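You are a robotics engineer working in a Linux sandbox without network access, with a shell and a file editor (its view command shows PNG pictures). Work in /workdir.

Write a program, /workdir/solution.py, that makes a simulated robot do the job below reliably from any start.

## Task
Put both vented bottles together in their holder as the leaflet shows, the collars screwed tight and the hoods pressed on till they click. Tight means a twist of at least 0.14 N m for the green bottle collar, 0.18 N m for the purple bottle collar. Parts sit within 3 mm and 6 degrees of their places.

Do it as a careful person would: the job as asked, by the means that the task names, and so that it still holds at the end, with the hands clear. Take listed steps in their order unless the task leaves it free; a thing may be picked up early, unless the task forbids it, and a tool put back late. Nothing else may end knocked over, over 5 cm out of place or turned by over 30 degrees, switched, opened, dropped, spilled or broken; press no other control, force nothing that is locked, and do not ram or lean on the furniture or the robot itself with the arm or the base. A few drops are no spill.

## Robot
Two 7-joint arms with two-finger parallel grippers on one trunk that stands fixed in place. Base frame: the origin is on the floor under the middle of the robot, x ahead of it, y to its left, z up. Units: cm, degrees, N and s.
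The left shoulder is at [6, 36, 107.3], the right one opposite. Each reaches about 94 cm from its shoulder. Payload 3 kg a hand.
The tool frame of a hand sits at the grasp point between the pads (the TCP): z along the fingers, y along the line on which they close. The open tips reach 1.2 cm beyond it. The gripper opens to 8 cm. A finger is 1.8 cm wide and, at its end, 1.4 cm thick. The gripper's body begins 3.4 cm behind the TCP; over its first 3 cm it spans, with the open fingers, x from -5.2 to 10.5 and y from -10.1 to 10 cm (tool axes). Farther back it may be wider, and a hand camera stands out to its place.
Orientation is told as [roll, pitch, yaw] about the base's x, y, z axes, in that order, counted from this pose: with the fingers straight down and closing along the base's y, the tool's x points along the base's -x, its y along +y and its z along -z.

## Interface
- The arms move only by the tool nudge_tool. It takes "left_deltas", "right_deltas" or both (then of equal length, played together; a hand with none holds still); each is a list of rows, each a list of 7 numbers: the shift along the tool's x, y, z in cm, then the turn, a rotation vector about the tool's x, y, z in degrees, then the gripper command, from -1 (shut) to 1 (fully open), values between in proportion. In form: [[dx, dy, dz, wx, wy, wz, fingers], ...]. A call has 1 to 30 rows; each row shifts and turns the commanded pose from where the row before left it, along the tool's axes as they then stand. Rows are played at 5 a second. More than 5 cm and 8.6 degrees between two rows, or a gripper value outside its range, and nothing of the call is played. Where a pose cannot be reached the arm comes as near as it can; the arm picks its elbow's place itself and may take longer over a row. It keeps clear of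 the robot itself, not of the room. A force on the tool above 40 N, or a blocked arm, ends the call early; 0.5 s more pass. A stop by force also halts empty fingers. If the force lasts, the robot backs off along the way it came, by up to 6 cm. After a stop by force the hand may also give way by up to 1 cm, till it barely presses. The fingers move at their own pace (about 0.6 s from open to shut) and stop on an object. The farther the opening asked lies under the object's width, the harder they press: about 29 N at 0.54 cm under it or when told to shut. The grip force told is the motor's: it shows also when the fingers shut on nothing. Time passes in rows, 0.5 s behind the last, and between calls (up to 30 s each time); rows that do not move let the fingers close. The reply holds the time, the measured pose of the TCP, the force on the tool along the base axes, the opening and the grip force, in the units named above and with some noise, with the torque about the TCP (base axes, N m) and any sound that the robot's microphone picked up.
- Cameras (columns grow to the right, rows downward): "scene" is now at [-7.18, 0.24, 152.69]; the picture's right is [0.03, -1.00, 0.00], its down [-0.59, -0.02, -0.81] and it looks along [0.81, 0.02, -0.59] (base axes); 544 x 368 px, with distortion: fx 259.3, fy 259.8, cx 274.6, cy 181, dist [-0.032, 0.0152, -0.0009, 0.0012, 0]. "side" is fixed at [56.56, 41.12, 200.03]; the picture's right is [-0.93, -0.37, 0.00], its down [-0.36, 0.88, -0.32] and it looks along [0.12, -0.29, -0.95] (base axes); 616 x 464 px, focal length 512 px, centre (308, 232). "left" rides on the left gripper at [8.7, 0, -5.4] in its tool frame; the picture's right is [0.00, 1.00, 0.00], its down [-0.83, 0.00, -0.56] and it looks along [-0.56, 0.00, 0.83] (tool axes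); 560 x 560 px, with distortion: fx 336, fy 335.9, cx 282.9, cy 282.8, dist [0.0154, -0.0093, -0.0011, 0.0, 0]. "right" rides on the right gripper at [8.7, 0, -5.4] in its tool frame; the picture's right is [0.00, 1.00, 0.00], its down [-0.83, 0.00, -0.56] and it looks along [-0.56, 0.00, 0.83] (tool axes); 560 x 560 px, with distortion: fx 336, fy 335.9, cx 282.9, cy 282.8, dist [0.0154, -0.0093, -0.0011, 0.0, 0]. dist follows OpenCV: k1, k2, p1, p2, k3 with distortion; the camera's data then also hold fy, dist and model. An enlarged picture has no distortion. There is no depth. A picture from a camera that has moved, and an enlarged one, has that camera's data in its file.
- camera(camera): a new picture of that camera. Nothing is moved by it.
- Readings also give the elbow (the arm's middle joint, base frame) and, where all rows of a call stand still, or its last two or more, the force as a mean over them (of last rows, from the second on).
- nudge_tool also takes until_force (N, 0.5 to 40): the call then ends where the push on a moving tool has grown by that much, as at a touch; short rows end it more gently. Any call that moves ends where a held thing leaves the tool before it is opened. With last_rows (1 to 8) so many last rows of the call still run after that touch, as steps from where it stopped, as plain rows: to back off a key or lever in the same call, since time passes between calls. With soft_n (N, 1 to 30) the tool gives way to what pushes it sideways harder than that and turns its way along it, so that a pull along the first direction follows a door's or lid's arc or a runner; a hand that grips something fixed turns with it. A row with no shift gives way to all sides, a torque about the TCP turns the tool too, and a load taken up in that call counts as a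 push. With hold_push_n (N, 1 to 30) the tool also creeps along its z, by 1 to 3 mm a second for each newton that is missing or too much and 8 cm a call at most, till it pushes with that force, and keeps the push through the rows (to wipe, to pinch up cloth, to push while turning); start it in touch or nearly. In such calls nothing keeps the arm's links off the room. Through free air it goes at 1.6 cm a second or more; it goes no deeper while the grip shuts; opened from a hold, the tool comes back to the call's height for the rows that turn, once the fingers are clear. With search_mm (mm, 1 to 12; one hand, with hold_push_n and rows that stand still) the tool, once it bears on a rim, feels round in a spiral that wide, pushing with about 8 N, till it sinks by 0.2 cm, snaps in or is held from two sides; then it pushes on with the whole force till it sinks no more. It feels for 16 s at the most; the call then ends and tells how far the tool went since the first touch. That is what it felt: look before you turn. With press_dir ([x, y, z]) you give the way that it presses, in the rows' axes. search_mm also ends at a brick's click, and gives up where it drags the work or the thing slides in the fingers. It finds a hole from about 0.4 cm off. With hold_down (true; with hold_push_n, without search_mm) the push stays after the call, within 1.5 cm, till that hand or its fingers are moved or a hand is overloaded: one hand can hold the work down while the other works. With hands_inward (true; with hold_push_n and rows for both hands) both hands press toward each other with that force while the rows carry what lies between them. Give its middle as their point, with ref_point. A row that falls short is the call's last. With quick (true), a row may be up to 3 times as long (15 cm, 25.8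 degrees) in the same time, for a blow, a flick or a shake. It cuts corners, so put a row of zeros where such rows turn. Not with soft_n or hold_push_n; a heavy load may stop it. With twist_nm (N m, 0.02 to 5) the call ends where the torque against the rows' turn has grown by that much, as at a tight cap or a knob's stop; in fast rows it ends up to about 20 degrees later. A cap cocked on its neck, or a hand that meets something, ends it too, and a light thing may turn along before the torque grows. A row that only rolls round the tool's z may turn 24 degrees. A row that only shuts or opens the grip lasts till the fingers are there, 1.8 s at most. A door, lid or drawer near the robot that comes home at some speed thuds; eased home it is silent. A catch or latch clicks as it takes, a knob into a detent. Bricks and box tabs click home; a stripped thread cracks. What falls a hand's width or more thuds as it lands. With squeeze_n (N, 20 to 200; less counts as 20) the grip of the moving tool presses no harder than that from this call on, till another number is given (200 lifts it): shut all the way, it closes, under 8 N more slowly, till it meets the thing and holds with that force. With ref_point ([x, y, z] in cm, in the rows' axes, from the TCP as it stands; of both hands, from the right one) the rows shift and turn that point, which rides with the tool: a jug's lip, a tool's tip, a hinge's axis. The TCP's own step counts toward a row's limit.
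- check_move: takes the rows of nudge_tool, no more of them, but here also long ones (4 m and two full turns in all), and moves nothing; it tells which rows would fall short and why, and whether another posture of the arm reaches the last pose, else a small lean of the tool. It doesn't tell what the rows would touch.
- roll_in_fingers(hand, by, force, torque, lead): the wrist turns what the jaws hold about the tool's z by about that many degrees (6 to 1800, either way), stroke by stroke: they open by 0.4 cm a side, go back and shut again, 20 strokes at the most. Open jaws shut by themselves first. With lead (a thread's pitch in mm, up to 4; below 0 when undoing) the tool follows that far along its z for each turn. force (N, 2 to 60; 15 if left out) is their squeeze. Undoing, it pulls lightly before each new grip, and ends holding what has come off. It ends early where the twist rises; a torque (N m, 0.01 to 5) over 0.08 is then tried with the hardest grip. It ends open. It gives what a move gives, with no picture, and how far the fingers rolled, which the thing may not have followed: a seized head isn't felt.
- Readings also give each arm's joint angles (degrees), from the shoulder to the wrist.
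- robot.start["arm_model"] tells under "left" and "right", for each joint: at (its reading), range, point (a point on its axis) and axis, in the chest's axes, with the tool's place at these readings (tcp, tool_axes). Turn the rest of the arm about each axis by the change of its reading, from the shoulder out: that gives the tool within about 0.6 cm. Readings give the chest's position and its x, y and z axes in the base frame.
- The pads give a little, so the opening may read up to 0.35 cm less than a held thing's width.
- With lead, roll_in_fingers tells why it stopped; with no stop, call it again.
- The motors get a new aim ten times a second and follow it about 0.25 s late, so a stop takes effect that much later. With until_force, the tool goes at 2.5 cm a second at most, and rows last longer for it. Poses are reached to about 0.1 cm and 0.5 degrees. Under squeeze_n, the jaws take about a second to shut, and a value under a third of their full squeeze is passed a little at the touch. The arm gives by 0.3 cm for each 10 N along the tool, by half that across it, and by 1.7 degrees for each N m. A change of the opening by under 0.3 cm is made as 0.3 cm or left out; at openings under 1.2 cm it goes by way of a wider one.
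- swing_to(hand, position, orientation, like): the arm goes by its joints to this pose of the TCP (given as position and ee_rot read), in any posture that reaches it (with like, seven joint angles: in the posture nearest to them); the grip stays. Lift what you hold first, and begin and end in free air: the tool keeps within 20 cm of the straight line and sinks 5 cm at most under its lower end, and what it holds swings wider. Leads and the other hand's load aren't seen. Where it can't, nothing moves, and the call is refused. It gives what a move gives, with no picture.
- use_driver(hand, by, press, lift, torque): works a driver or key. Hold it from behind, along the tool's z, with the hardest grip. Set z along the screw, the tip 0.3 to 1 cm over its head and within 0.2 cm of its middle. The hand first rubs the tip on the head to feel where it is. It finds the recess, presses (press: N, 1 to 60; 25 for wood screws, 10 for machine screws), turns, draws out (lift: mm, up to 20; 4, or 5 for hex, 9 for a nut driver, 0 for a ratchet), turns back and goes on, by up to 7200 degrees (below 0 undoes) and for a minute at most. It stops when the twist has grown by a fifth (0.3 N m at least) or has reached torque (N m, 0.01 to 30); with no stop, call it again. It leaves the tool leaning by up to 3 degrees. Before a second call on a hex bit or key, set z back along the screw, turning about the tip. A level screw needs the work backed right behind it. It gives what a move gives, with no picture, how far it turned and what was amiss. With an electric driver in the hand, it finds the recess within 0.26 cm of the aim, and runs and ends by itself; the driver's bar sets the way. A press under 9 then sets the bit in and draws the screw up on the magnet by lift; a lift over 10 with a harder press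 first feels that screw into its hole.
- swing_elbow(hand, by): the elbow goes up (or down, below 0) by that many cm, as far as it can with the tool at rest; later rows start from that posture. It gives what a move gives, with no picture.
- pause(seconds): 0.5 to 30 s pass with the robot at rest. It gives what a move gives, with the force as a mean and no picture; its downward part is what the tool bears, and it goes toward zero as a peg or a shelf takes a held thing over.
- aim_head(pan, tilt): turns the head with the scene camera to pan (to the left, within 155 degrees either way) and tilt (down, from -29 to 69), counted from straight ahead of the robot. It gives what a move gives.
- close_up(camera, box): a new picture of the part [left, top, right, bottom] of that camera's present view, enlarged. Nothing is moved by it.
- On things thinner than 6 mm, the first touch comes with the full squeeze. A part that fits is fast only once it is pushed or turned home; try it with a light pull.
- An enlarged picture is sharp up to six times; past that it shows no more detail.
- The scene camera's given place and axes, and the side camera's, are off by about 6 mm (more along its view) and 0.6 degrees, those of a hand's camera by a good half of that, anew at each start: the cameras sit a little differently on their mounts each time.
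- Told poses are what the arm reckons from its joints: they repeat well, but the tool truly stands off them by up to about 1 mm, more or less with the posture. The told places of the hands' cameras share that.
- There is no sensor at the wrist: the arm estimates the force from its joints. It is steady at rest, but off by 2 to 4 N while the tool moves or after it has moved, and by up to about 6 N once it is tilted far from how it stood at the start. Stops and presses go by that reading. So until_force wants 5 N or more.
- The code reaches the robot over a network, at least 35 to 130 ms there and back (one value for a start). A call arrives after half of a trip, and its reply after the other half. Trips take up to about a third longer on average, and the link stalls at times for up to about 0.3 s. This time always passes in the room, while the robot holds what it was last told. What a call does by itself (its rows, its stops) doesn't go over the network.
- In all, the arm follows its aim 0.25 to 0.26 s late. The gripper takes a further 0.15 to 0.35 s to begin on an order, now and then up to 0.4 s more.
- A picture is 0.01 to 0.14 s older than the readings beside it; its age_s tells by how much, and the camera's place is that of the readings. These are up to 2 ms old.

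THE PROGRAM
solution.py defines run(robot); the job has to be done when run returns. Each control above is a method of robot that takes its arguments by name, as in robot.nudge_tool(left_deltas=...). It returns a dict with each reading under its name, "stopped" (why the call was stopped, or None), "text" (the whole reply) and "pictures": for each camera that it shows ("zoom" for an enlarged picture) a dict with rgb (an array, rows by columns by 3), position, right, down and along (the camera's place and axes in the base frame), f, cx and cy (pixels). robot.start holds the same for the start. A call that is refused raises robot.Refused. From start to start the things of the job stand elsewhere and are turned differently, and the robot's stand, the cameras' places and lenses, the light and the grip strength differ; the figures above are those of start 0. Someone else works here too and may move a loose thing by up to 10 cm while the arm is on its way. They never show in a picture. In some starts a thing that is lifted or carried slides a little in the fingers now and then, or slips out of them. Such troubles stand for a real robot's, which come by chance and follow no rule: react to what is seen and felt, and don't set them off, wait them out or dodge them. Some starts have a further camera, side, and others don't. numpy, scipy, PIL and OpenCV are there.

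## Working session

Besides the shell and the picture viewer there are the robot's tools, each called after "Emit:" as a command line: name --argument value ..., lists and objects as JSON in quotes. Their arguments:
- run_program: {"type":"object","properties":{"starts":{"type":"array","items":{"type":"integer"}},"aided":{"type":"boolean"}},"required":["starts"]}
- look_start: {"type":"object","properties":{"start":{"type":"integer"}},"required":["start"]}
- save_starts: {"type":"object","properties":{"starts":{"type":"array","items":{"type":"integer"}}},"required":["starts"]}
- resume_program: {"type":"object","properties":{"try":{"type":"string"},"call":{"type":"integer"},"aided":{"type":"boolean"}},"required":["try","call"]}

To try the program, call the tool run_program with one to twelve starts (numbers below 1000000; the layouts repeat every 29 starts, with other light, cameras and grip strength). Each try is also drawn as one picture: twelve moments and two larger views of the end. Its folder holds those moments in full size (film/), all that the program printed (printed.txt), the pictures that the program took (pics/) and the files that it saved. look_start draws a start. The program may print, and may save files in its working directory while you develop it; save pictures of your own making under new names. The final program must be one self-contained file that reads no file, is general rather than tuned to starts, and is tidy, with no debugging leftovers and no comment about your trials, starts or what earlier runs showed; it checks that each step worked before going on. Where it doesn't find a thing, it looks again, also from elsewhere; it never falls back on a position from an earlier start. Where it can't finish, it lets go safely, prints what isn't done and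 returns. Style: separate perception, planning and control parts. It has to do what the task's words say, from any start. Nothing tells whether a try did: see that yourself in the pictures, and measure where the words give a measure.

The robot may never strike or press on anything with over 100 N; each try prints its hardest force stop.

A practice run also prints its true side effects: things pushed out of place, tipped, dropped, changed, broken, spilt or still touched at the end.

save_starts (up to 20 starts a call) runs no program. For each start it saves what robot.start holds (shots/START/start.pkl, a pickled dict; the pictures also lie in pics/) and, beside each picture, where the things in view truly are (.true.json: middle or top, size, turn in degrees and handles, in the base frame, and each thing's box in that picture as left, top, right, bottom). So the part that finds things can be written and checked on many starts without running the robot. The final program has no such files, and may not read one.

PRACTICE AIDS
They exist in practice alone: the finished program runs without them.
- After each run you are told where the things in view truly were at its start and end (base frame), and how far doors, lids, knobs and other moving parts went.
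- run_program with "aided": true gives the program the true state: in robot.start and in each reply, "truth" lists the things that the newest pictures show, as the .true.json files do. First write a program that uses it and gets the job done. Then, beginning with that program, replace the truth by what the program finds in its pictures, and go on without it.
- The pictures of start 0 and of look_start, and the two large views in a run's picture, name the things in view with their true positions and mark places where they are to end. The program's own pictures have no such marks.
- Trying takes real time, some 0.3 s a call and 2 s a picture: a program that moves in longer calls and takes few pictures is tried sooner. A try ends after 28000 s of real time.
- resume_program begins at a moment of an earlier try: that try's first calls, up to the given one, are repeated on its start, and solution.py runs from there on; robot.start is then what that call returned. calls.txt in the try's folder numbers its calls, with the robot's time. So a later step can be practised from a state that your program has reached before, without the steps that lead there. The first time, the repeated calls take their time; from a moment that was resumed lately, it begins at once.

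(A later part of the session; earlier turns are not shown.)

```bash
cd /workdir && cat src/a_head.py src/b_model.py
```

```text
"""Assembles two vented baby bottles in their twin holder.

Perception fits models of the parts to pictures from the hand cameras.
Planning picks hand attitudes that are in reach and clear of everything seen.
Control carries out the leaflet's steps and checks each before the next.
Units: cm, degrees, N; base frame unless said otherwise.
"""
import copy
from collections import Counter, namedtuple
from contextlib import contextmanager, suppress
from itertools import pairwise

import cv2
import numpy as np
from scipy import ndimage
from scipy.spatial.transform import Rotation

AHEAD = np.array([1.0, 0.0, 0.0])
UP = np.array([0.0, 0.0, 1.0])


def unit(v):
    return v / (np.linalg.norm(v, axis=-1, keepdims=True) + 1e-12)


def turned(rotvec):
    """Rotation matrix of a rotation vector in radians."""
    return Rotation.from_rotvec(rotvec).as_matrix()


def yawed(degrees):
    return turned(np.radians(degrees) * UP)


def angle_between(a, b):
    return float(np.degrees(np.arccos(np.clip(unit(a) @ unit(b), -1, 1))))


def bearing(v):
    return float(np.degrees(np.arctan2(v[1], v[0])))


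def swing(a, b):
    """The least rotation that turns direction a into direction b."""
    return turned(unit(np.cross(a, b + [1e-7, 2e-7, 0])) * np.radians(angle_between(a, b)))


class Trouble(Exception):
    """Something did not go as planned."""


# ----------------------------------------------------------------------------
# What the parts and the hand look like
# ----------------------------------------------------------------------------

PIXEL_ORIGIN = 0.5
MOUNT_SLACK = (0.4, 0.4, 0.4, 0.008, 0.008, 0.008)
VIEW_SLACK = (0.04, 0.04, 0.04, 0.001, 0.001, 0.001)
COUNTER_SLACK = 0.1
STANDING = (1.0, 1.0, 0.02, 0.01, 0.01, 0.01)
FLAT = (1.0, 1.0, 0.02, 0.01, 0.01, 8.0)
RESTING = (1.0, 1.0, 0.2, 1.0, 1.0, 0.01)
TUMBLED = (1.0, 1.0, 0.2, 3.0, 3.0, 8.0)
IN_CUP = (1.0, 1.0, 0.15, 0.7, 0.7, 0.01)
IN_HAND = (0.05, 0.1, 0.6, 1.0, 3.0, 0.01)
SET_ON = (0.3, 0.3, 0.5, 3.0, 3.0, 0.01)
SURE = 0.6
GOOD = 0.4
FAINT = 0.3
WORK_AREA = ((52.0, 90.0), (-58.0, 58.0))

# Hue, its half width, and the saturations at which likeness rises and falls.
PAINTS = {
    "tan": (34, 7, (0.22, 0.36, 1.0, 1.1)),
    "blue": (213, 8, (0.36, 0.48, 1.0, 1.1)),
    "slate": (208, 10, (0.11, 0.18, 0.34, 0.44)),
    "green": (119, 14, (0.27, 0.40, 1.0, 1.1)),
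    "purple": (260, 12, (0.30, 0.42, 1.0, 1.1)),
    "green band": (122, 16, (0.10, 0.28, 1.0, 1.1)),
    "purple band": (258, 14, (0.12, 0.28, 1.0, 1.1)),
    "pale green": (118, 18, (0.07, 0.15, 0.34, 0.48)),
    "pale purple": (260, 14, (0.09, 0.17, 0.36, 0.48)),
}


def block(x, y, z):
    """The eight corners of a box given by three ranges."""
    return np.array([[a, b, c] for a in x for b in y for c in z], float)


PAD = np.array([0.0, 0.0, 0.3])

# One finger in tool axes, y counted from its pad, with a margin all round.
FINGER_BLOCKS = [block((-1.0, 1.0), (-0.08, 1.55), (-0.7, 1.3)),
                 np.vstack([block((-1.05, 1.05), (0.3, 1.9), (-0.7, -0.3)),
                            block((-1.3, 1.3), (0.9, 3.5), (-3.6, -2.6))])]


class Piece:
    """A solid of revolution: a closed line of (radius, height) points round an upright axis."""

    CELL = 0.02

    def __init__(self, profile, at=(0.0, 0.0)):
        self.profile = np.array(profile, float)
        self.at = np.array([*at, 0.0])
        self.radius, self.height = self.profile.max(0)
        self.low = self.profile[:, 1].min()
        self.levels = np.linspace(0, self.height, 60)
        line = np.linspace(self.profile[:-1], self.profile[1:], 20).reshape(-1, 2)
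        self.girths = [line[line[:, 1] > level - 0.7, 0].max() for level in self.levels]
        cells = (self.profile + [0, 0.2]) / self.CELL
        self.solid = np.zeros((int(cells[:, 1].max()) + 12, int(cells[:, 0].max()) + 12), np.uint8)
        cv2.fillPoly(self.solid, [np.round(cells * 8).astype(np.int32)], 1, shift=3)
        self.solid = cv2.erode(self.solid, np.ones((5, 5), np.uint8), borderType=cv2.BORDER_REPLICATE)

    def holds(self, points):
        """Which points, in the part's axes, lie inside the material."""
        q = points - self.at
        column = np.minimum(np.hypot(q[..., 0], q[..., 1]) / self.CELL + 0.5, self.solid.shape[1] - 1)
        row = np.clip((q[..., 2] + 0.2) / self.CELL + 0.5, 0, self.solid.shape[0] - 1)
        return self.solid[row.astype(int), column.astype(int)] > 0

    def hides(self, points, eye):
        """Which points the eye can't see for this piece."""
        way = unit(eye - points)
        to_middle = self.at + UP * (self.low + self.height) / 2 - points
        reach = np.hypot(self.radius, (self.height - self.low) / 2)
        nearest = np.sum(to_middle * way, -1)
        chord = reach ** 2 - np.sum(to_middle ** 2, -1) + nearest ** 2
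        half = np.sqrt(np.maximum(chord, 0))
        first = np.maximum(nearest - half, 0.05)
        last = np.minimum(nearest + half, np.linalg.norm(eye - points, axis=-1))
        tried = last > first
        steps = first[tried, None] + (last - first)[tried, None] * np.linspace(0, 1, 72)
        hidden = np.zeros(len(points), bool)
        hidden[tried] = self.holds(points[tried, None] + steps[..., None] * way[tried, None]).any(1)
        return hidden

    def edges(self, eye, spacing):
        """Points on rings and side lines: place, tangent, rank (2 contour, 1 crease, 0 neither), profile index."""
        found = []
        to_eye = eye - self.at
        facing, distance = np.arctan2(to_eye[1], to_eye[0]), np.hypot(*to_eye[:2])
        count = len(self.profile)
        for i, (r, z) in enumerate(self.profile):
            if r < 0.1:
                continue
            before, after = self.profile[i] - self.profile[i - 1], self.profile[(i + 1) % count] - self.profile[i]
            a = facing + np.linspace(0, 2 * np.pi, max(10, int(2 * np.pi * r / spacing)), endpoint=False)
            ring = np.stack([r * np.cos(a), r * np.sin(a), np.full_like(a, z)], -1)
            along = np.stack([-np.sin(a), np.cos(a), 0 * a], -1)
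            sight = np.stack([distance * np.cos(a - facing) - r, np.full_like(a, to_eye[2] - z)], -1)
            contour = (sight @ (before[::-1] * [1, -1])) * (sight @ (after[::-1] * [1, -1])) < 0
            found.append((ring, along, np.where(contour, 2, angle_between(before, after) > 42), np.full(len(a), i + 0.0)))
            if abs(after[1]) < 0.3:
                continue
            slope = after[0] / after[1]
            cosine = (r + slope * (to_eye[2] - z)) / max(distance, 1e-6)
            if abs(cosine) < 1:
                n = max(2, int(np.linalg.norm(after) / spacing))
                share = (np.arange(n) + 0.5) / n
                for a in facing + np.arccos(cosine) * np.array([1, -1]):
                    spread = np.array([[np.cos(a), np.sin(a), 0], [0, 0, 1]])
                    found.append(((self.profile[i] + share[:, None] * after) @ spread,
                                  np.tile(unit(after @ spread), (n, 1)), np.full(n, 2), i + share))
        points, along, rank, index = (np.concatenate(column) for column in zip(*found))
        return points + self.at, along, rank, index

    def hulls(self):
        """Sets of points whose convex hulls make up the piece."""
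        a = np.linspace(0, 2 * np.pi, 48, endpoint=False)
        r, z = self.profile[:, :1], self.profile[:, 1:]
        rings = np.stack([r * np.cos(a), r * np.sin(a), z + 0 * a], -1) + self.at
        return np.concatenate([rings, np.roll(rings, 1, 0)], 1)


class Plate:
    """A flat rectangle with round corners."""

    def __init__(self, length, width, corner, height, inset=0.0):
        self.core = np.array([length / 2 - corner, width / 2 - corner])
        self.corner, self.height, self.inset, self.radius = corner, height, inset, width / 2

    def border(self, spacing):
        """Points round the foot of the plate and the outward directions there."""
        points, outward = [], []
        for quarter, signs in enumerate([(1, 1), (-1, 1), (-1, -1), (1, -1)]):
            a = (quarter + np.linspace(0, 1, 2 + int(1.6 * self.corner / spacing))) * np.pi / 2
            arc = np.stack([np.cos(a), np.sin(a)], -1)
            length = 2 * self.core[quarter % 2]
            run = np.arange(spacing, length, spacing)[:, None] * [-arc[-1, 1], arc[-1, 0]]
            bend = self.core * signs + self.corner * arc
            points += [bend, bend[-1] + run]
            outward += [arc, np.tile(arc[-1], (len(run), 1))]
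        return (np.pad(np.vstack(v), ((0, 0), (0, 1))) for v in (points, outward))

    def beyond(self, points):
        """How far points lie outside the border, seen from above; inside is negative."""
        q = np.abs(points[..., :2]) - self.core
        return np.linalg.norm(np.maximum(q, 0), axis=-1) + np.minimum(q.max(-1), 0) - self.corner

    def hides(self, points, eye):
        return np.zeros(len(points), bool)

    def edges(self, eye, spacing):
        points, outward = self.border(2 * spacing)
        far = np.sum((eye - points) * outward, -1) < 0
        points = np.where(far[:, None], points + self.height * UP, points - self.inset * outward)
        return points, np.cross(UP, outward), np.zeros(len(far), int), -1.0 - far

    def hulls(self):
        points, outward = self.border(1.0)
        return np.vstack([points - self.inset * outward, points + self.height * UP])[None]


class Shape:
    """A kind of thing: its pieces and paint.

    mark is the height and radius of the painted bulk. band names the two profile
    points between which alone a clear bottle is painted.
    """

    def __init__(self, pieces, paint, mark, band=None):
        self.pieces, self.paint, self.mark, self.band = pieces, paint, mark, band
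        self.radius = max(p.radius for p in pieces)
        self.height = max(p.height for p in pieces)


def bottle_shape(neck, height, colour):
    body = neck + 0.6
    profile = [(0, 0), (body - 0.2, 0), (body, 0.2), (body + 0.03, height - 3.83), (body + 0.04, height - 3.13),
               (neck, height - 1.9), (neck, height), (0, height)]
    return Shape([Piece(profile)], colour + " band", (height - 4.0, body), band=(3, 4))


def vent_shape(neck, length, tube):
    """The vent, with its tube or, where that is hidden, without."""
    knob = neck - 1.05
    stem = [(0, 0), (0.38, 0), (0.38, length - 2.4)] if tube else [(0, length - 2.4)]
    head = [(neck - 0.72, length - 2.4), (neck - 0.38, length - 1.9), (neck - 0.38, length - 1.5), (neck, length - 1.5),
            (neck, length - 1.3), (knob, length - 1.3), (knob, length - 0.25), (knob - 0.2, length), (0, length)]
    return Shape([Piece(stem + head)], "blue", (length - 1.3, neck))


def teat_shape(neck):
    profile = [(0, 0), (neck, 0), (neck, 0.25), (neck - 0.55, 0.25), (neck - 0.55, 1.5), (neck - 0.85, 2.0),
               (0.6, 2.5), (0.52, 3.0), (0.62, 3.5), (0.5, 3.9), (0, 4.1)]
    return Shape([Piece(profile)], "tan", (1.2, neck))


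def collar_shape(neck, colour):
    profile = [(neck + 0.15, 0), (neck + 0.5, 0), (neck + 0.5, 1.6), (neck + 0.15, 1.6), (neck + 0.15, 2.1),
               (neck + 0.05, 2.2), (neck - 0.46, 2.2), (neck - 0.46, 1.6), (neck + 0.1, 1.55)]
    return Shape([Piece(profile)], colour, (1.2, neck + 0.5))


def hood_shape(neck, colour):
    profile = [(0, 0), (neck + 0.48, 0), (neck + 0.48, 2.17), (neck - 0.21, 4.16), (neck - 0.61, 4.46), (0, 4.46)]
    return Shape([Piece(profile)], "pale " + colour, (2.2, neck + 0.5))


def holder_shape():
    cups = [Piece([(bore, CUP_FLOOR + 0.05), (bore + 0.58, CUP_FLOOR + 0.05), (bore + 0.58, 3.59), (bore + 0.19, 3.64),
                   (bore, 3.2)], at=(along, 0)) for bore, along in ((2.9, -CUP_APART / 2), (2.4, CUP_APART / 2))]
    return Shape([Plate(18.95, 8.32, 2.6, 0.75, 0.05), *cups], "tan", (1.8, 6.0))


def rack_shape(post_at, post_height):
    post = Piece([(0, RACK_FLOOR), (0.82, RACK_FLOOR), (0.82, post_height), (0, post_height)], at=post_at)
    return Shape([Plate(24.95, 17.0, 1.5, 1.15, 0.2), post], "slate", (0.5, 9.0))


class Part:
    """One part of a kit and how it is handled.

    hold is the height of the grip above the part's foot and width the part's width there.
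    seat is the height of its foot above the bottle's when set on, and clear how far it
    has to rise from there to be free. body is where it was last seen, sureness how
    clearly it was found there, home where it was last taken from and taken with which pose.
    """

    def __init__(self, kit, kind, shape, hold, width, seat, clear, held_shape=None):
        self.kit, self.kind, self.shape, self.held_shape = kit, kind, shape, held_shape or shape
        self.hold, self.width, self.seat, self.clear = hold, width, seat, clear
        self.name = f"{kit.colour} {kind}"
        self.body = self.home = self.taken = None
        self.sureness = 0.0
        self.placed = self.fastened = False
        self.turned = 0.0

    @property
    def needs_fastening(self):
        return self.kind in ("collar", "hood")

    @property
    def done(self):
        return self.placed and (self.fastened or not self.needs_fastening)

    def mislay(self):
        """Forgets where the part is."""
        self.body, self.placed, self.fastened = None, False, False


class Kit:
    """The parts of one bottle, in the leaflet's order, and their rack."""

    def __init__(self, colour, neck, height, tight, cup, post_at):
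        self.colour, self.tight, self.cup = colour, tight, np.array([cup, 0, CUP_FLOOR])
        length = height - 1.9
        self.bottle = Part(self, "bottle", bottle_shape(neck, height, colour), height - 0.7, 2 * neck, 0.0, 2.9)
        self.vent = Part(self, "vent", vent_shape(neck, length, False), length + 0.1, 2 * neck - 2.1, 3.4,
                         height - 3.4, vent_shape(neck, length, True))
        self.teat = Part(self, "teat", teat_shape(neck), 1.65, 2 * neck - 1.1, height + 0.2, 1.3)
        self.collar = Part(self, "collar", collar_shape(neck, colour), 1.85, 2 * neck + 1.0, height - 0.7, 4.8)
        self.hood = Part(self, "hood", hood_shape(neck, colour), 1.8, 2 * neck + 0.96, height + 0.5, 3.6)
        self.parts = [self.bottle, self.vent, self.teat, self.collar, self.hood]
        self.rack_shape = rack_shape(post_at, height - 3.4)
        self.rack = None
        self.tried = []

    def turning_point(self):
        """Where the pads hold the collar to turn it, with the palm just clear of the teat."""
        return self.bottle.body.at(self.bottle.shape.height + 0.85)


def make_kits():
    """The short bottle comes first at each step, since the tall one would stand in the hand's way."""
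    return [Kit("purple", 1.7, 10.5, 0.18, cup=CUP_APART / 2, post_at=(8.5, 4.5)),
            Kit("green", 2.2, 13.5, 0.14, cup=-CUP_APART / 2, post_at=(-8.5, 4.5))]


COUNTER = 91.0
RACK_FLOOR = 0.4
VENT_ON_POST = 1.3
CUP_FLOOR = 0.8
CUP_APART = 10.35
CUP_WIDTH = 5.96
CUP_HOLD = np.array([CUP_APART / 2, 0.0, 2.6])
THREAD = 540
SCREWED_DOWN = 0.5
SQUASH = {"bottle": 0.97, "vent": 0.975, "collar": 1.0, "hood": 1.0}
HOLDER = holder_shape()

# The tilts at which a part that has fallen over comes to rest.
FALLEN = {"bottle": (90,), "vent": (80,), "teat": (112,), "collar": (90, 180), "hood": (90, 109, 180)}

# How far aside, too high and askew a part may look and still count as in its place.
SEATED = {"bottle": (0.45, 0.3, 6), "vent": (0.45, 0.3, 6), "teat": (0.45, 0.35, 8),
          "collar": (1.0, 0.75, 10), "hood": (0.6, 0.6, 8)}
```

```bash
cd /workdir && cat src/c_see.py
```

```text
# ----------------------------------------------------------------------------
# Perception
# ----------------------------------------------------------------------------

class Mount:
    """What is known of one camera: how it truly sits (shift and turn in its own axes) and its white."""

    def __init__(self, picture):
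        self.offset = np.zeros(6)
        tones = np.asarray(picture["rgb"], float)[::4, ::4].reshape(-1, 3)
        level = tones.mean(1)
        tones = tones[(level > np.percentile(level, 55)) & (tones.max(1) < 253)]
        tints = tones / tones.mean(1, keepdims=True)
        self.white = np.median(tints, 0)
        for width in (0.08, 0.04, 0.03):
            weights = np.exp(-0.5 * np.sum((tints - self.white) ** 2, 1) / width ** 2) + 1e-9
            self.white = weights @ tints / weights.sum()


class View:
    """One picture and the place of its camera."""

    def __init__(self, picture, mount, hand=None):
        self.rgb = np.asarray(picture["rgb"])
        self.mount = mount
        self.wobble = np.zeros(6)
        self.told_place = np.array(picture["position"], float)
        axes = np.array([picture[k] for k in ("right", "down", "along")], float).T
        self.told_axes = Rotation.from_matrix(axes).as_matrix()
        self.focal = np.array([picture["f"], picture.get("fy", picture["f"])], float)
        self.centre = np.array([picture["cx"], picture["cy"]], float) - PIXEL_ORIGIN
        self.dist = np.array(picture.get("dist", np.zeros(5)), float)
        self.size = np.array(self.rgb.shape[1::-1])
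        self.hand = hand
        self.tone = cv2.GaussianBlur(self.rgb.astype(np.float32), (0, 0), 0.7)
        self.paints = {}
        self.update()
        self.blind = self._finger_mask()

    def update(self):
        offset = self.mount.offset + self.wobble
        self.place = self.told_place + self.told_axes @ offset[:3]
        self.axes = self.told_axes @ turned(offset[3:])

    def project(self, points):
        local = (points - self.place) @ self.axes
        xy = np.clip(local[..., :2] / np.maximum(local[..., 2:], 0.5), -1.4, 1.4)
        x, y = xy[..., 0], xy[..., 1]
        k1, k2, p1, p2, k3 = self.dist
        rr = x * x + y * y
        gain = 1 + rr * (k1 + rr * (k2 + rr * k3))
        bent = np.stack([x * gain + 2 * p1 * x * y + p2 * (rr + 2 * x * x),
                         y * gain + p1 * (rr + 2 * y * y) + 2 * p2 * x * y], -1)
        return bent * self.focal + self.centre

    def scale(self, point):
        """Pixels per cm at this point."""
        return self.focal[0] / max((point - self.place) @ self.axes[:, 2], 2.0)

    def shows(self, pixels, margin=3):
        """Which pixels lie in the picture and beside the fingers."""
        inside = np.all((pixels > margin) & (pixels < self.size - 1 - margin), -1)
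        at = np.clip(pixels, 0, self.size - 1).astype(int)
        return inside & (self.blind[at[..., 1], at[..., 0]] == 0)

    def _finger_mask(self):
        mask = np.zeros(self.rgb.shape[:2], np.uint8)
        if self.hand is not None:
            pose, opening = self.hand
            for side in (1, -1):
                for block in FINGER_BLOCKS:
                    corners = (block + [0, opening / 2, 0]) * [1, side, 1]
                    pixels = self.project(pose.world(corners))
                    cv2.fillConvexPoly(mask, cv2.convexHull(pixels.astype(np.int32)), 1)
        return mask


def sample(image, pixels):
    """Bilinear values of an image at an array of pixels."""
    flat = pixels.reshape(-1, 2).astype(np.float32)
    count = len(flat)
    flat = np.vstack([flat, np.zeros((1024 - count % 1024, 2), np.float32)]).reshape(-1, 1024, 2)
    values = cv2.remap(image, flat, None, cv2.INTER_LINEAR, borderMode=cv2.BORDER_REPLICATE)
    return values.reshape(-1, *image.shape[2:])[:count].reshape(pixels.shape[:-1] + image.shape[2:])


def ramp(value, zero, one):
    return np.clip((value - zero) / (one - zero), 0, 1)


def paint_map(view, paint):
    """How much each pixel looks like this paint, from 0 to 1."""
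    if not view.paints:
        view.paints["hsv"] = cv2.split(cv2.cvtColor(view.tone / view.mount.white.astype(np.float32), cv2.COLOR_RGB2HSV))
    if paint not in view.paints:
        hue, saturation, value = view.paints["hsv"]
        middle, width, (a, b, c, d) = PAINTS[paint]
        likeness = ramp(np.abs(hue - middle), 2 * width, width) * ramp(saturation, a, b) * ramp(saturation, d, c)
        view.paints[paint] = (likeness * ramp(value, 12, 25)).astype(np.float32)
    return view.paints[paint]


class Body:
    """A thing of a known shape: where the middle of its foot is and how it is turned."""

    def __init__(self, shape, place, axes=None):
        self.shape = shape
        self.place = np.array(place, float)
        self.axes = np.eye(3) if axes is None else np.array(axes, float)

    @property
    def axis(self):
        return unit(self.axes[:, 2])

    @property
    def tilt(self):
        return angle_between(self.axis, UP)

    @property
    def middle(self):
        """The middle of the painted bulk, which pictures pin down best."""
        return self.at(self.shape.mark[0])

    def at(self, height):
        """The point on the axis at this height above the foot."""
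        return self.place + height * self.axis

    def local(self, points):
        return (points - self.place) @ np.linalg.inv(self.axes).T

    def world(self, points):
        return self.place + points @ self.axes.T

    def carried(self, source, target):
        """This body after the motion that takes the pose source to the pose target."""
        turn = Rotation.from_matrix(target.axes @ source.axes.T).as_matrix()
        return Body(self.shape, target.place + turn @ (self.place - source.place), turn @ self.axes)

    def swung(self, turn, pivot):
        return Body(self.shape, pivot + turn @ (self.place - pivot), turn @ self.axes)

    def reshaped(self, shape, across=UP, share=1.0):
        """A round body of this shape in the same place, squashed along across to this share of its width."""
        squash = np.eye(3) - (1 - share) * np.outer(across, across)
        return Body(shape, self.place, squash @ swing(UP, self.axis))

    def hides(self, points, eye):
        points, eye = self.local(points), self.local(eye)
        return np.any([piece.hides(points, eye) for piece in self.shape.pieces], 0)


class Outline:
    """The edges of a body that a view should show.

    points are in the body's axes and normals in the picture's. Where border is
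    set, the body's paint ends at the edge and the normal points away from it.
    """

    def __init__(self, body, view, others=(), spacing=5.0):
        self.body, self.view = body, view
        shape, eye = body.shape, body.local(view.place)
        self.scale = scale = view.scale(body.middle)
        self.blur = max(1.0, scale / 25)
        columns = zip(*(piece.edges(eye, min(spacing / scale, 0.45)) for piece in shape.pieces))
        points, along, rank, index = (np.concatenate(column) for column in columns)
        world = body.world(points)
        pixels = view.project(world)
        seen = view.shows(pixels)
        seen[seen] = ~body.hides(world[seen], view.place)
        self.share_in_view = view.shows(pixels).mean()
        own = max(seen.sum(), 1)
        for other in others:
            seen[seen] = ~other.hides(world[seen], view.place)
        self.share_in_view *= seen.sum() / own
        points, along, rank, index, world, pixels = (v[seen] for v in (points, along, rank, index, world, pixels))
        tangents = unit(view.project(world + 0.02 * along @ body.axes.T) - pixels)
        normals = tangents[:, ::-1] * [1, -1]
        outward = np.zeros(len(points))
        if len(points):
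            cover = self._silhouette()
            outward = sample(cover, pixels - 1.5 * normals) - sample(cover, pixels + 1.5 * normals)
        border = np.abs(outward) > 0.6
        keep = border | (rank > 0)
        trust = np.ones(len(points))
        if shape.band:
            low, high = shape.band
            facing = np.sum((eye - points)[:, :2] * points[:, :2], -1) > 0
            rising = np.sign(np.sum((view.project(world + 0.1 * body.axis) - pixels) * normals, -1))
            ends = (index > low) & (index < high)
            outward = np.where(ends, outward, facing * rising * ((index == high) * 1.0 - (index == low)))
            border = outward != 0
            keep |= border
            trust = np.where(border, 1 + 2 * ends, np.where(index % 1 == 0, 0.15, 0.04))
        apart = pixels[:, None] - pixels
        across, lengthwise = (np.abs(np.sum(apart * v[:, None], -1)) for v in (normals, tangents))
        crowded = (across < 3 * self.blur) & (lengthwise < 0.6 * spacing) & (np.abs(index[:, None] - index) >= 1)
        keep &= border | ~(crowded & keep & (rank + border >= rank[:, None])).any(1)
        normals *= np.where(outward < 0, -1, 1)[:, None]
        self.points, self.normals, self.border, self.trust = points[keep], normals[keep], border[keep], trust[keep]
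        self.found = np.zeros((len(self.points), 2))
        self.weights = np.zeros(len(self.points))

    def _silhouette(self):
        cover = np.zeros(self.view.rgb.shape[:2], np.uint8)
        for piece in self.body.shape.pieces:
            for pixels in np.round(self.view.project(self.body.world(piece.hulls())) * 16).astype(np.int32):
                cv2.fillConvexPoly(cover, cv2.convexHull(pixels), 1, shift=4)
        return cover.astype(np.float32)

    def pixels(self):
        return self.view.project(self.body.world(self.points))

    def misses(self):
        """How far, in pixels, the edges found lie from the model's."""
        return np.sum((self.found - self.pixels()) * self.normals, -1)

    def find_edges(self, reach):
        """Looks along each normal for the best step in colour within reach (pixels)."""
        if not len(self.points):
            return
        step = 0.5
        offsets = np.arange(-np.ceil(reach) - 2, np.ceil(reach) + 2.1, step)
        pixels, normals = self.pixels(), self.normals
        rays = pixels[:, None] + offsets[:, None] * normals[:, None]
        sideways = (normals[:, ::-1] * [1, -1])[:, None]
        tone = sum(sample(self.view.tone, rays + k * sideways) for k in (-1.5, 0, 1.5)) / 3
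        change = np.linalg.norm(tone[:, 3:] - tone[:, :-3], axis=-1) / (tone.mean((1, 2))[:, None] + 40)
        offsets = (offsets[3:] + offsets[:-3]) / 2
        peak = np.zeros(change.shape, bool)
        peak[:, 1:-1] = (change[:, 1:-1] >= change[:, :-2]) & (change[:, 1:-1] > change[:, 2:])
        merit = peak * np.sqrt(change) * np.exp(-0.5 * (offsets / reach) ** 2) * (np.abs(offsets) <= reach + 0.5)
        if self.border.any() and reach > 2:
            paint = sample(paint_map(self.view, self.body.shape.paint), rays)
            paint = ndimage.shift(paint, (0, 3), order=0, mode="nearest") - ndimage.shift(paint, (0, -3), order=0, mode="nearest")
            merit *= np.where(self.border[:, None], 0.3 + np.maximum(paint[:, 1:-2], 0), 1)
        best = np.clip(merit.argmax(1), 1, len(offsets) - 2)
        rows = np.arange(len(best))
        a, b, c = (change[rows, best + k] for k in (-1, 0, 1))
        shift = np.clip(0.5 * (a - c) / np.minimum(a - 2 * b + c, -1e-6), -1, 1)
        self.found = pixels + (offsets[best] + step * shift)[:, None] * normals
        self.weights = (merit.max(1) > 0) * np.clip((b - 0.02) / 0.1, 0, 1)

    def across(self, image, chosen, shifts):
        """For each shift of the body, the image just inside and just outside a sample of the chosen edges."""
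        chosen = np.flatnonzero(chosen)
        chosen = chosen[::1 + len(chosen) // 70]
        pixels = self.view.project(self.body.world(self.points[chosen]) + shifts[:, None])
        aside = self.normals[chosen] * max(1.5, 0.13 * self.scale)
        return sample(image, pixels - aside), sample(image, pixels + aside), self.view.shows(pixels)

    def contrast(self, shifts):
        """For each shift of the body, the paint inside less the paint outside its border."""
        inner, outer, shown = self.across(paint_map(self.view, self.body.shape.paint), self.border, shifts)
        return np.mean((inner - outer) * shown, 1)

    def sharpness(self, shifts):
        """For each shift of the body, the share of its edges that lie on a step in colour."""
        inner, outer, shown = self.across(self.view.tone, self.trust > 0.1, shifts)
        steps = np.linalg.norm(inner - outer, axis=-1) / ((inner + outer).mean(-1) / 2 + 40)
        return np.mean(np.minimum(steps / 0.3, 1) * shown, 1)

    def rates(self, pivot):
        """Change of each miss with a shift and a turn of the body, and of the camera in its own axes."""
        world = self.body.world(self.points)
        pixels = self.view.project(world)
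        pull = np.stack([np.sum((self.view.project(world + 1e-3 * e) - pixels) * self.normals, -1)
                         for e in np.eye(3)], -1) * 1e3
        of_body = np.hstack([pull, np.cross(world - pivot, pull)])
        of_camera = -np.hstack([pull @ self.view.axes, np.cross(world - self.view.place, pull) @ self.view.axes])
        return of_body, of_camera


class Fit:
    """Moves bodies till their edges lie on those in the views.

    A slack tells how far a body is expected to shift (cm) and turn (degrees) along the
    base's axes and about its middle or, if it is held, along and about those of the pose grip.
    With calibrate, the camera's mount and a common height are fitted too.
    """

    def __init__(self, bodies, views, slacks, others=(), grip=None, calibrate=False):
        self.bodies, self.views, self.others, self.grip, self.calibrate = bodies, views, others, grip, calibrate
        self.frame = np.eye(3) if grip is None else grip.axes
        spread = [np.concatenate([slack[:3], np.radians(slack[3:])]) for slack in slacks]
        if calibrate:
            spread += [VIEW_SLACK] * len(views) + [MOUNT_SLACK, [COUNTER_SLACK]]
        self.stiffness = 1 / np.concatenate(spread) ** 2
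        self.moved = np.zeros(len(self.stiffness))
        self.outlines = []
        if calibrate:
            self.moved[-7:-1] = views[0].mount.offset

    def run(self, reaches=(4, 2.5, 1.5, 1.5)):
        for reach in reaches:
            outlines = [Outline(body, view, [b for b in (*self.bodies, *self.others) if b is not body])
                        for body in self.bodies for view in self.views]
            self.outlines = [outline for outline in outlines if len(outline.points) >= 6]
            for _ in range(2):
                for outline in self.outlines:
                    outline.find_edges(reach * outline.blur)
                self.step(0.35 * reach)
                self.step(0.35 * reach)
        return self

    def pivot(self, body):
        return body.middle if self.grip is None else self.grip.place

    def step(self, tolerance):
        """One Gauss-Newton step; edges that miss by much more than tolerance (pixels) count little."""
< truncated lines 310-338 >
...ights = [], []
        for outline in self.outlines:
            if outline.body is body and outline.border.sum() >= 8:
                near = np.exp(-0.5 * (outline.misses() / outline.blur / 0.8) ** 2) * np.sqrt(outline.weights)
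                paint = outline.contrast(np.zeros((1, 3)))[0]
                support = (np.average(near, weights=np.sqrt(outline.trust)) + near[outline.border].mean()) / 2
                marks.append(support * np.sqrt(max(paint, 0)))
                weights.append(outline.share_in_view)
        return float(np.dot(marks, weights) / max(sum(weights), 0.4))


def first_of(option):
    return option[0]


def second(pair):
    return pair[1]


def grid(*ranges, step):
    """All shifts within these half widths along x, y and z."""
    axes = [np.arange(-round(r / step), round(r / step) + 1) * step for r in ranges]
    return np.stack(np.meshgrid(*axes, indexing="ij"), -1).reshape(-1, 3)


def best_shift(body, views, shifts, others=()):
    """The body moved by that one of the shifts at which its paint and edges stand out most, and by how much."""
    outlines = [outline for outline in (Outline(body, view, others) for view in views) if outline.border.sum() >= 6]
    if not outlines:
        return body, 0.0
    shares = np.array([outline.share_in_view for outline in outlines])
    shares /= max(shares.sum(), 0.5)
    paint = shares @ [outline.contrast(shifts) for outline in outlines]
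    chosen = np.argsort(-paint)[:150]
    shifts, paint = shifts[chosen], np.maximum(paint[chosen], 0)
    score = np.sqrt(paint) * (shares @ [outline.sharpness(shifts) for outline in outlines])
    best = np.argmax(score - 0.015 * np.linalg.norm(shifts, axis=1))
    return Body(body.shape, body.place + shifts[best], body.axes), score[best]


def paint_spots(paint, views, height, radius, count=4):
    """Places at this height where a patch of about this radius and paint shows, the clearest first."""
    cell = 0.4
    x, y = np.meshgrid(np.arange(*WORK_AREA[0], cell), np.arange(*WORK_AREA[1], cell), indexing="ij")
    points = np.stack([x, y, np.full_like(x, height)], -1)
    total, seen = np.zeros(x.shape), np.zeros(x.shape)
    for view in views:
        pixels = view.project(points)
        shown = view.shows(pixels)
        total, seen = total + sample(paint_map(view, paint), pixels) * shown, seen + shown
    mean = total / np.maximum(seen, 1)
    patch = ndimage.gaussian_filter(mean, 0.6 * radius / cell) - ndimage.gaussian_filter(mean, 1.5 * radius / cell)
    peaks = (patch == ndimage.maximum_filter(patch, int(2 * radius / cell))) & (patch > 0.02)
    return points[peaks][np.argsort(-patch[peaks])[:count]]


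def fitted(guess, views, slack, others=(), grip=None):
    """A copy of a guess fitted by its edges, and its quality."""
    body = copy.copy(guess)
    return body, Fit([body], views, [slack], others, grip).run().quality(body)


def best_fit(guesses, views, shifts, slack, others=(), grip=None, keep=2):
    """Slides each guess to its paint, fits the best few by their edges; returns the winner and its quality."""
    slid = sorted((best_shift(guess, views, shifts, others) for guess in guesses), key=second, reverse=True)
    fits = [fitted(body, views, slack, others, grip) for body, score in slid[:keep] if score > 0.12]
    return max(fits, key=second, default=(None, 0.0))


def refit(body, view, shifts, slack, others=(), grip=None, rivals=()):
    """Fits a body where it is expected and, unless that is sure, among the shifts and rivals too."""
    best = fitted(body, [view], slack, others, grip)
    if best[1] < SURE:
        found = best_fit([body, *rivals], [view], shifts, slack, others, grip, keep=4)
        if found[1] > best[1] + 0.02:
            return found
    return best


def calibrate(bodies, views, others=()):
    """Fits the views' camera mount and the bodies together; returns how far they rose in common."""
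    fit = Fit(bodies, views, [FLAT if body.shape is HOLDER else STANDING for body in bodies], others, calibrate=True)
    for body in bodies:
        around = [b for b in (*bodies, *others) if b is not body]
        for view in views:
            alone, quality = best_fit([body], [view], grid(2.4, 2.4, 0, step=0.2), STANDING, around)
            if quality > GOOD:
                outline = Outline(alone, view, around)
                outline.find_edges(1.5)
                outline.body = body
                fit.outlines.append(outline)
    for tolerance in (30, 10, 4, 2):
        fit.step(tolerance)
    return fit.run((2.5, 1.5, 1.5))


class World:
    """Where everything was last seen, and the ways to see it again."""

    def __init__(self):
        self.counter = COUNTER
        self.kits = make_kits()
        self.parts = [part for kit in self.kits for part in kit.parts]
        self.holder = None

    def bodies(self, *left_out):
        known = [self.holder] + [kit.rack for kit in self.kits] + [part.body for part in self.parts]
        return [body for body in known if body is not None and body not in left_out]

    def next_part(self):
        """The first part in the leaflet's order that is not done."""
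        return next((part for step in zip(*(kit.parts for kit in self.kits)) for part in step if not part.done), None)

    def stack(self, kit):
        """The bodies that have been put together in a kit's cup."""
        return [part.body for part in kit.parts if part.placed]

    def top(self, *left_out):
        """The height of the tallest thing."""
        return max([self.counter + 14] + [body.at(body.shape.height)[2] for body in self.bodies(*left_out)])

    def floor(self, place):
        """The height of the surface under a place."""
        racks = [kit.rack for kit in self.kits if kit.rack is not None]
        return self.counter + RACK_FLOOR * any(rack.shape.pieces[0].beyond(rack.local(place)) < 0 for rack in racks)

    def seat(self, part):
        """The part's body as it should stand when set in its place."""
        if part.kind == "bottle":
            return Body(part.shape, self.holder.world(part.kit.cup))
        bottle = part.kit.bottle.body
        return Body(part.shape, bottle.at(part.seat - SCREWED_DOWN * min(part.turned / THREAD, 1)), bottle.axes)

    def find_standing(self, part, views):
        """Looks for a loose upright part everywhere in the views."""
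        best = (None, 0.0)
        rise = VENT_ON_POST if part.kind == "vent" else RACK_FLOOR
        shape, others = part.shape, self.bodies(part.body)
        for spot in paint_spots(shape.paint, views, self.counter + rise + shape.mark[0], shape.mark[1]):
            on_rack = part.kind == "vent" or part.kit.rack is None
            guess = Body(shape, [*spot[:2], self.counter + rise if on_rack else self.floor(spot)])
            body, quality = best_fit([guess], views, grid(3.5, 3.5, 0, step=0.25), STANDING, others)
            if quality > best[1] and body.place[0] < WORK_AREA[0][1]:
                best = (body, quality)
        return best

    def fallen(self, part, spot, tilt, yaw):
        """The part's body resting with its middle over a spot, tilted so far toward this direction."""
        shape, axes = part.held_shape, yawed(yaw) @ turned([0, np.radians(tilt), 0])
        lowest = (shape.pieces[0].hulls() @ axes[2]).min()
        return Body(shape, [*(spot - shape.mark[0] * axes[:, 2])[:2], self.floor(spot) - lowest], axes)

    def find_fallen(self, part, views):
        """Looks for a part on its side or head, and notes it if that fits better than any upright one."""
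        shape, others = part.held_shape, self.bodies(part.body)
        for spot in paint_spots(shape.paint, views, self.counter + shape.radius, shape.mark[1], count=3):
            for tilt in FALLEN[part.kind]:
                guesses = [self.fallen(part, spot, tilt, yaw) for yaw in range(0, 360 if tilt < 180 else 1, 15)]
                body, quality = best_fit(guesses, views, grid(2.0, 2.0, 0, step=0.25), TUMBLED, others, keep=3)
                if quality > (GOOD if part.body is None else part.sureness):
                    part.body, part.sureness = body, quality

    def find_loose(self, views):
        """Notes the loose parts that the views show well; returns them."""
        found = []
        for part in sorted(self.parts, key=lambda part: part.kind in ("bottle", "vent")):
            body, quality = (None, 0.0) if part.placed else self.find_standing(part, views)
            if quality > (GOOD if part.body is None else min(part.sureness, SURE)):
                part.body, part.sureness = body, quality
                found.append(part)
        return found

    def find_holder(self, views):
        """Looks for the holder everywhere in the views; what stands in it moves along."""
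        stacks = [body for kit in self.kits for body in self.stack(kit)]
        others = self.bodies(self.holder, *stacks)
        best = (None, 0.0)
        for spot in paint_spots(HOLDER.paint, views, self.counter + HOLDER.mark[0], HOLDER.mark[1], count=2):
            clearest = sorted(views, key=lambda view: -view.shows(view.project(spot + grid(8, 8, 0, step=4))).mean())[:2]
            guesses = [Body(HOLDER, [*spot[:2], self.counter], yawed(a)) for a in range(0, 180, 10)]
            body, _ = best_fit(guesses, clearest, grid(4, 4, 0, step=0.4), FLAT, others, keep=1)
            for end in (0, 180) if body else ():
                guesses = [Body(HOLDER, body.place, yawed(end + a) @ body.axes) for a in range(-8, 9, 2)]
                best = max(best, best_fit(guesses, clearest, grid(1.0, 1.0, 0, step=0.2), FLAT, others), key=second)
        if best[1] > FAINT:
            self.move_holder(best[0])
        return best[1] > FAINT

    def move_holder(self, holder):
        for part in self.parts:
            if part.placed:
                part.body = part.body.carried(self.holder, holder)
        self.holder = holder

    def find_rack(self, kit, views):
        """Finds a kit's rack near where it was or, at first, by turning it about the post that holds the vent."""
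        others = self.bodies(kit.rack)
        if kit.rack is not None:
            guesses = [kit.rack.swung(yawed(a), kit.rack.place) for a in range(-20, 21, 5)]
            rack, quality = best_fit(guesses, views[:3], grid(10, 10, 0, step=0.5), FLAT, others)
        elif kit.vent.body is not None:
            post, at = np.array([*kit.vent.body.place[:2], self.counter]), kit.rack_shape.pieces[1].at
            guesses = [Body(kit.rack_shape, post - yawed(a) @ at, yawed(a)) for a in range(0, 360, 5)]
            rack, quality = best_fit(guesses, views[:3], grid(0.8, 0.8, 0, step=0.4), FLAT, others)
        else:
            return
        if quality > (FAINT if kit.rack is None else GOOD):
            kit.rack = rack

    def see_again(self, part, view, reach=1.5, slack=RESTING):
        """Refits a resting part near where it was; tells whether it is there."""
        body, quality = refit(part.body, view, grid(reach, reach, 0, step=0.15), slack, self.bodies(part.body))
        if quality > GOOD:
            part.body = body
        return quality > GOOD

    def see_held(self, part, view):
        """Refits a part in the fingers, where it may have slid or swung; tells whether it is there."""
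        tool, opening = view.hand
        across, axis = tool.axes[:, 1], part.body.axis
        grip = Body(None, tool.world(PAD), np.column_stack([unit(np.cross(across, axis)), across, axis]))
        expected = part.body.reshaped(part.held_shape, across, SQUASH.get(part.kind, opening / part.width))
        rivals = [expected.swung(turned(np.radians(a) * across), grip.place) for a in (-32, -24, -16, -8, 8, 16, 24, 32)]
        shifts = grid(0.3, 0, 2.0, step=0.1) @ grip.axes.T
        body, quality = refit(expected, view, shifts, IN_HAND, grip=grip, rivals=rivals)
        if quality > GOOD:
            part.body = body.reshaped(part.held_shape)
        return quality > GOOD

    def see_holder(self, view, least=FAINT):
        """Refits the holder near where it was; tells whether it is there."""
        rivals = [self.holder.swung(yawed(a), self.holder.place) for a in (-6, -4, -2, 2, 4, 6)]
        holder, quality = refit(self.holder, view, grid(1.2, 1.2, 0, step=0.2), FLAT, self.bodies(self.holder), rivals=rivals)
        if quality > least:
            self.move_holder(holder)
        return quality > least

    def see_stack(self, kit, view):
        """Refits a bottle in its cup together with the parts on it; tells whether it is there."""
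        old = kit.bottle.body
        bottle, quality = refit(old, view, grid(1.2, 1.2, 0, step=0.15), IN_CUP, self.bodies(old))
        if quality <= FAINT:
            return False
        for part in kit.parts:
            if part.placed:
                part.body = part.body.carried(old, bottle)
        return True

    def see_collar(self, collar, view):
        """Refits a collar on its bottle and moves the whole stack sideways with it; tells whether it is there."""
        body, quality = refit(collar.body, view, grid(0.8, 0.8, 0.4, step=0.1), SET_ON, self.bodies(collar.body))
        if quality > FAINT:
            shift = (body.middle - collar.body.middle) * [1, 1, 0]
            for part in collar.kit.parts:
                if part.placed:
                    part.body = Body(part.shape, part.body.place + shift, part.body.axes)
        return quality > FAINT

    def see_seat(self, part, view):
        """Refits what a part is set on; tells whether that is there."""
        return self.see_holder(view) if part.kind == "bottle" else self.see_stack(part.kit, view)

    def see_seated(self, part, view, least=FAINT):
        """Tells whether a part is on its stack, and notes whether it sits there as it should."""
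        self.see_seat(part, view)
        seat, others = self.seat(part), self.bodies(part.body)
        rivals = [part.body.reshaped(part.shape)] if self.is_near_seat(part) else []
        body, quality = refit(seat, view, grid(0.3, 0.3, 1.0, step=0.1), SET_ON, others, rivals=rivals)
        if quality <= least:
            return False
        part.body = body
        part.placed = self.sits(part)
        return True

    def sits(self, part):
        """Whether a part was last seen in its place; one that has sat there is given twice the benefit of doubt."""
        seat = self.seat(part)
        off = (part.body.middle - seat.middle) @ seat.axes
        misses = np.array([np.hypot(*off[:2]), max(off[2], -off[2] / 2), angle_between(part.body.axis, seat.axis)])
        return bool(np.all(misses < np.multiply(SEATED[part.kind], 1 + part.placed)))

    def square_up(self, kit):
        """Takes a stack to stand true in its cup."""
        for part in kit.parts:
            if part.placed:
                part.body = self.seat(part)

    def is_near_seat(self, part):
        return part.body is not None and np.linalg.norm(part.body.place - self.seat(part).place) < 3
```

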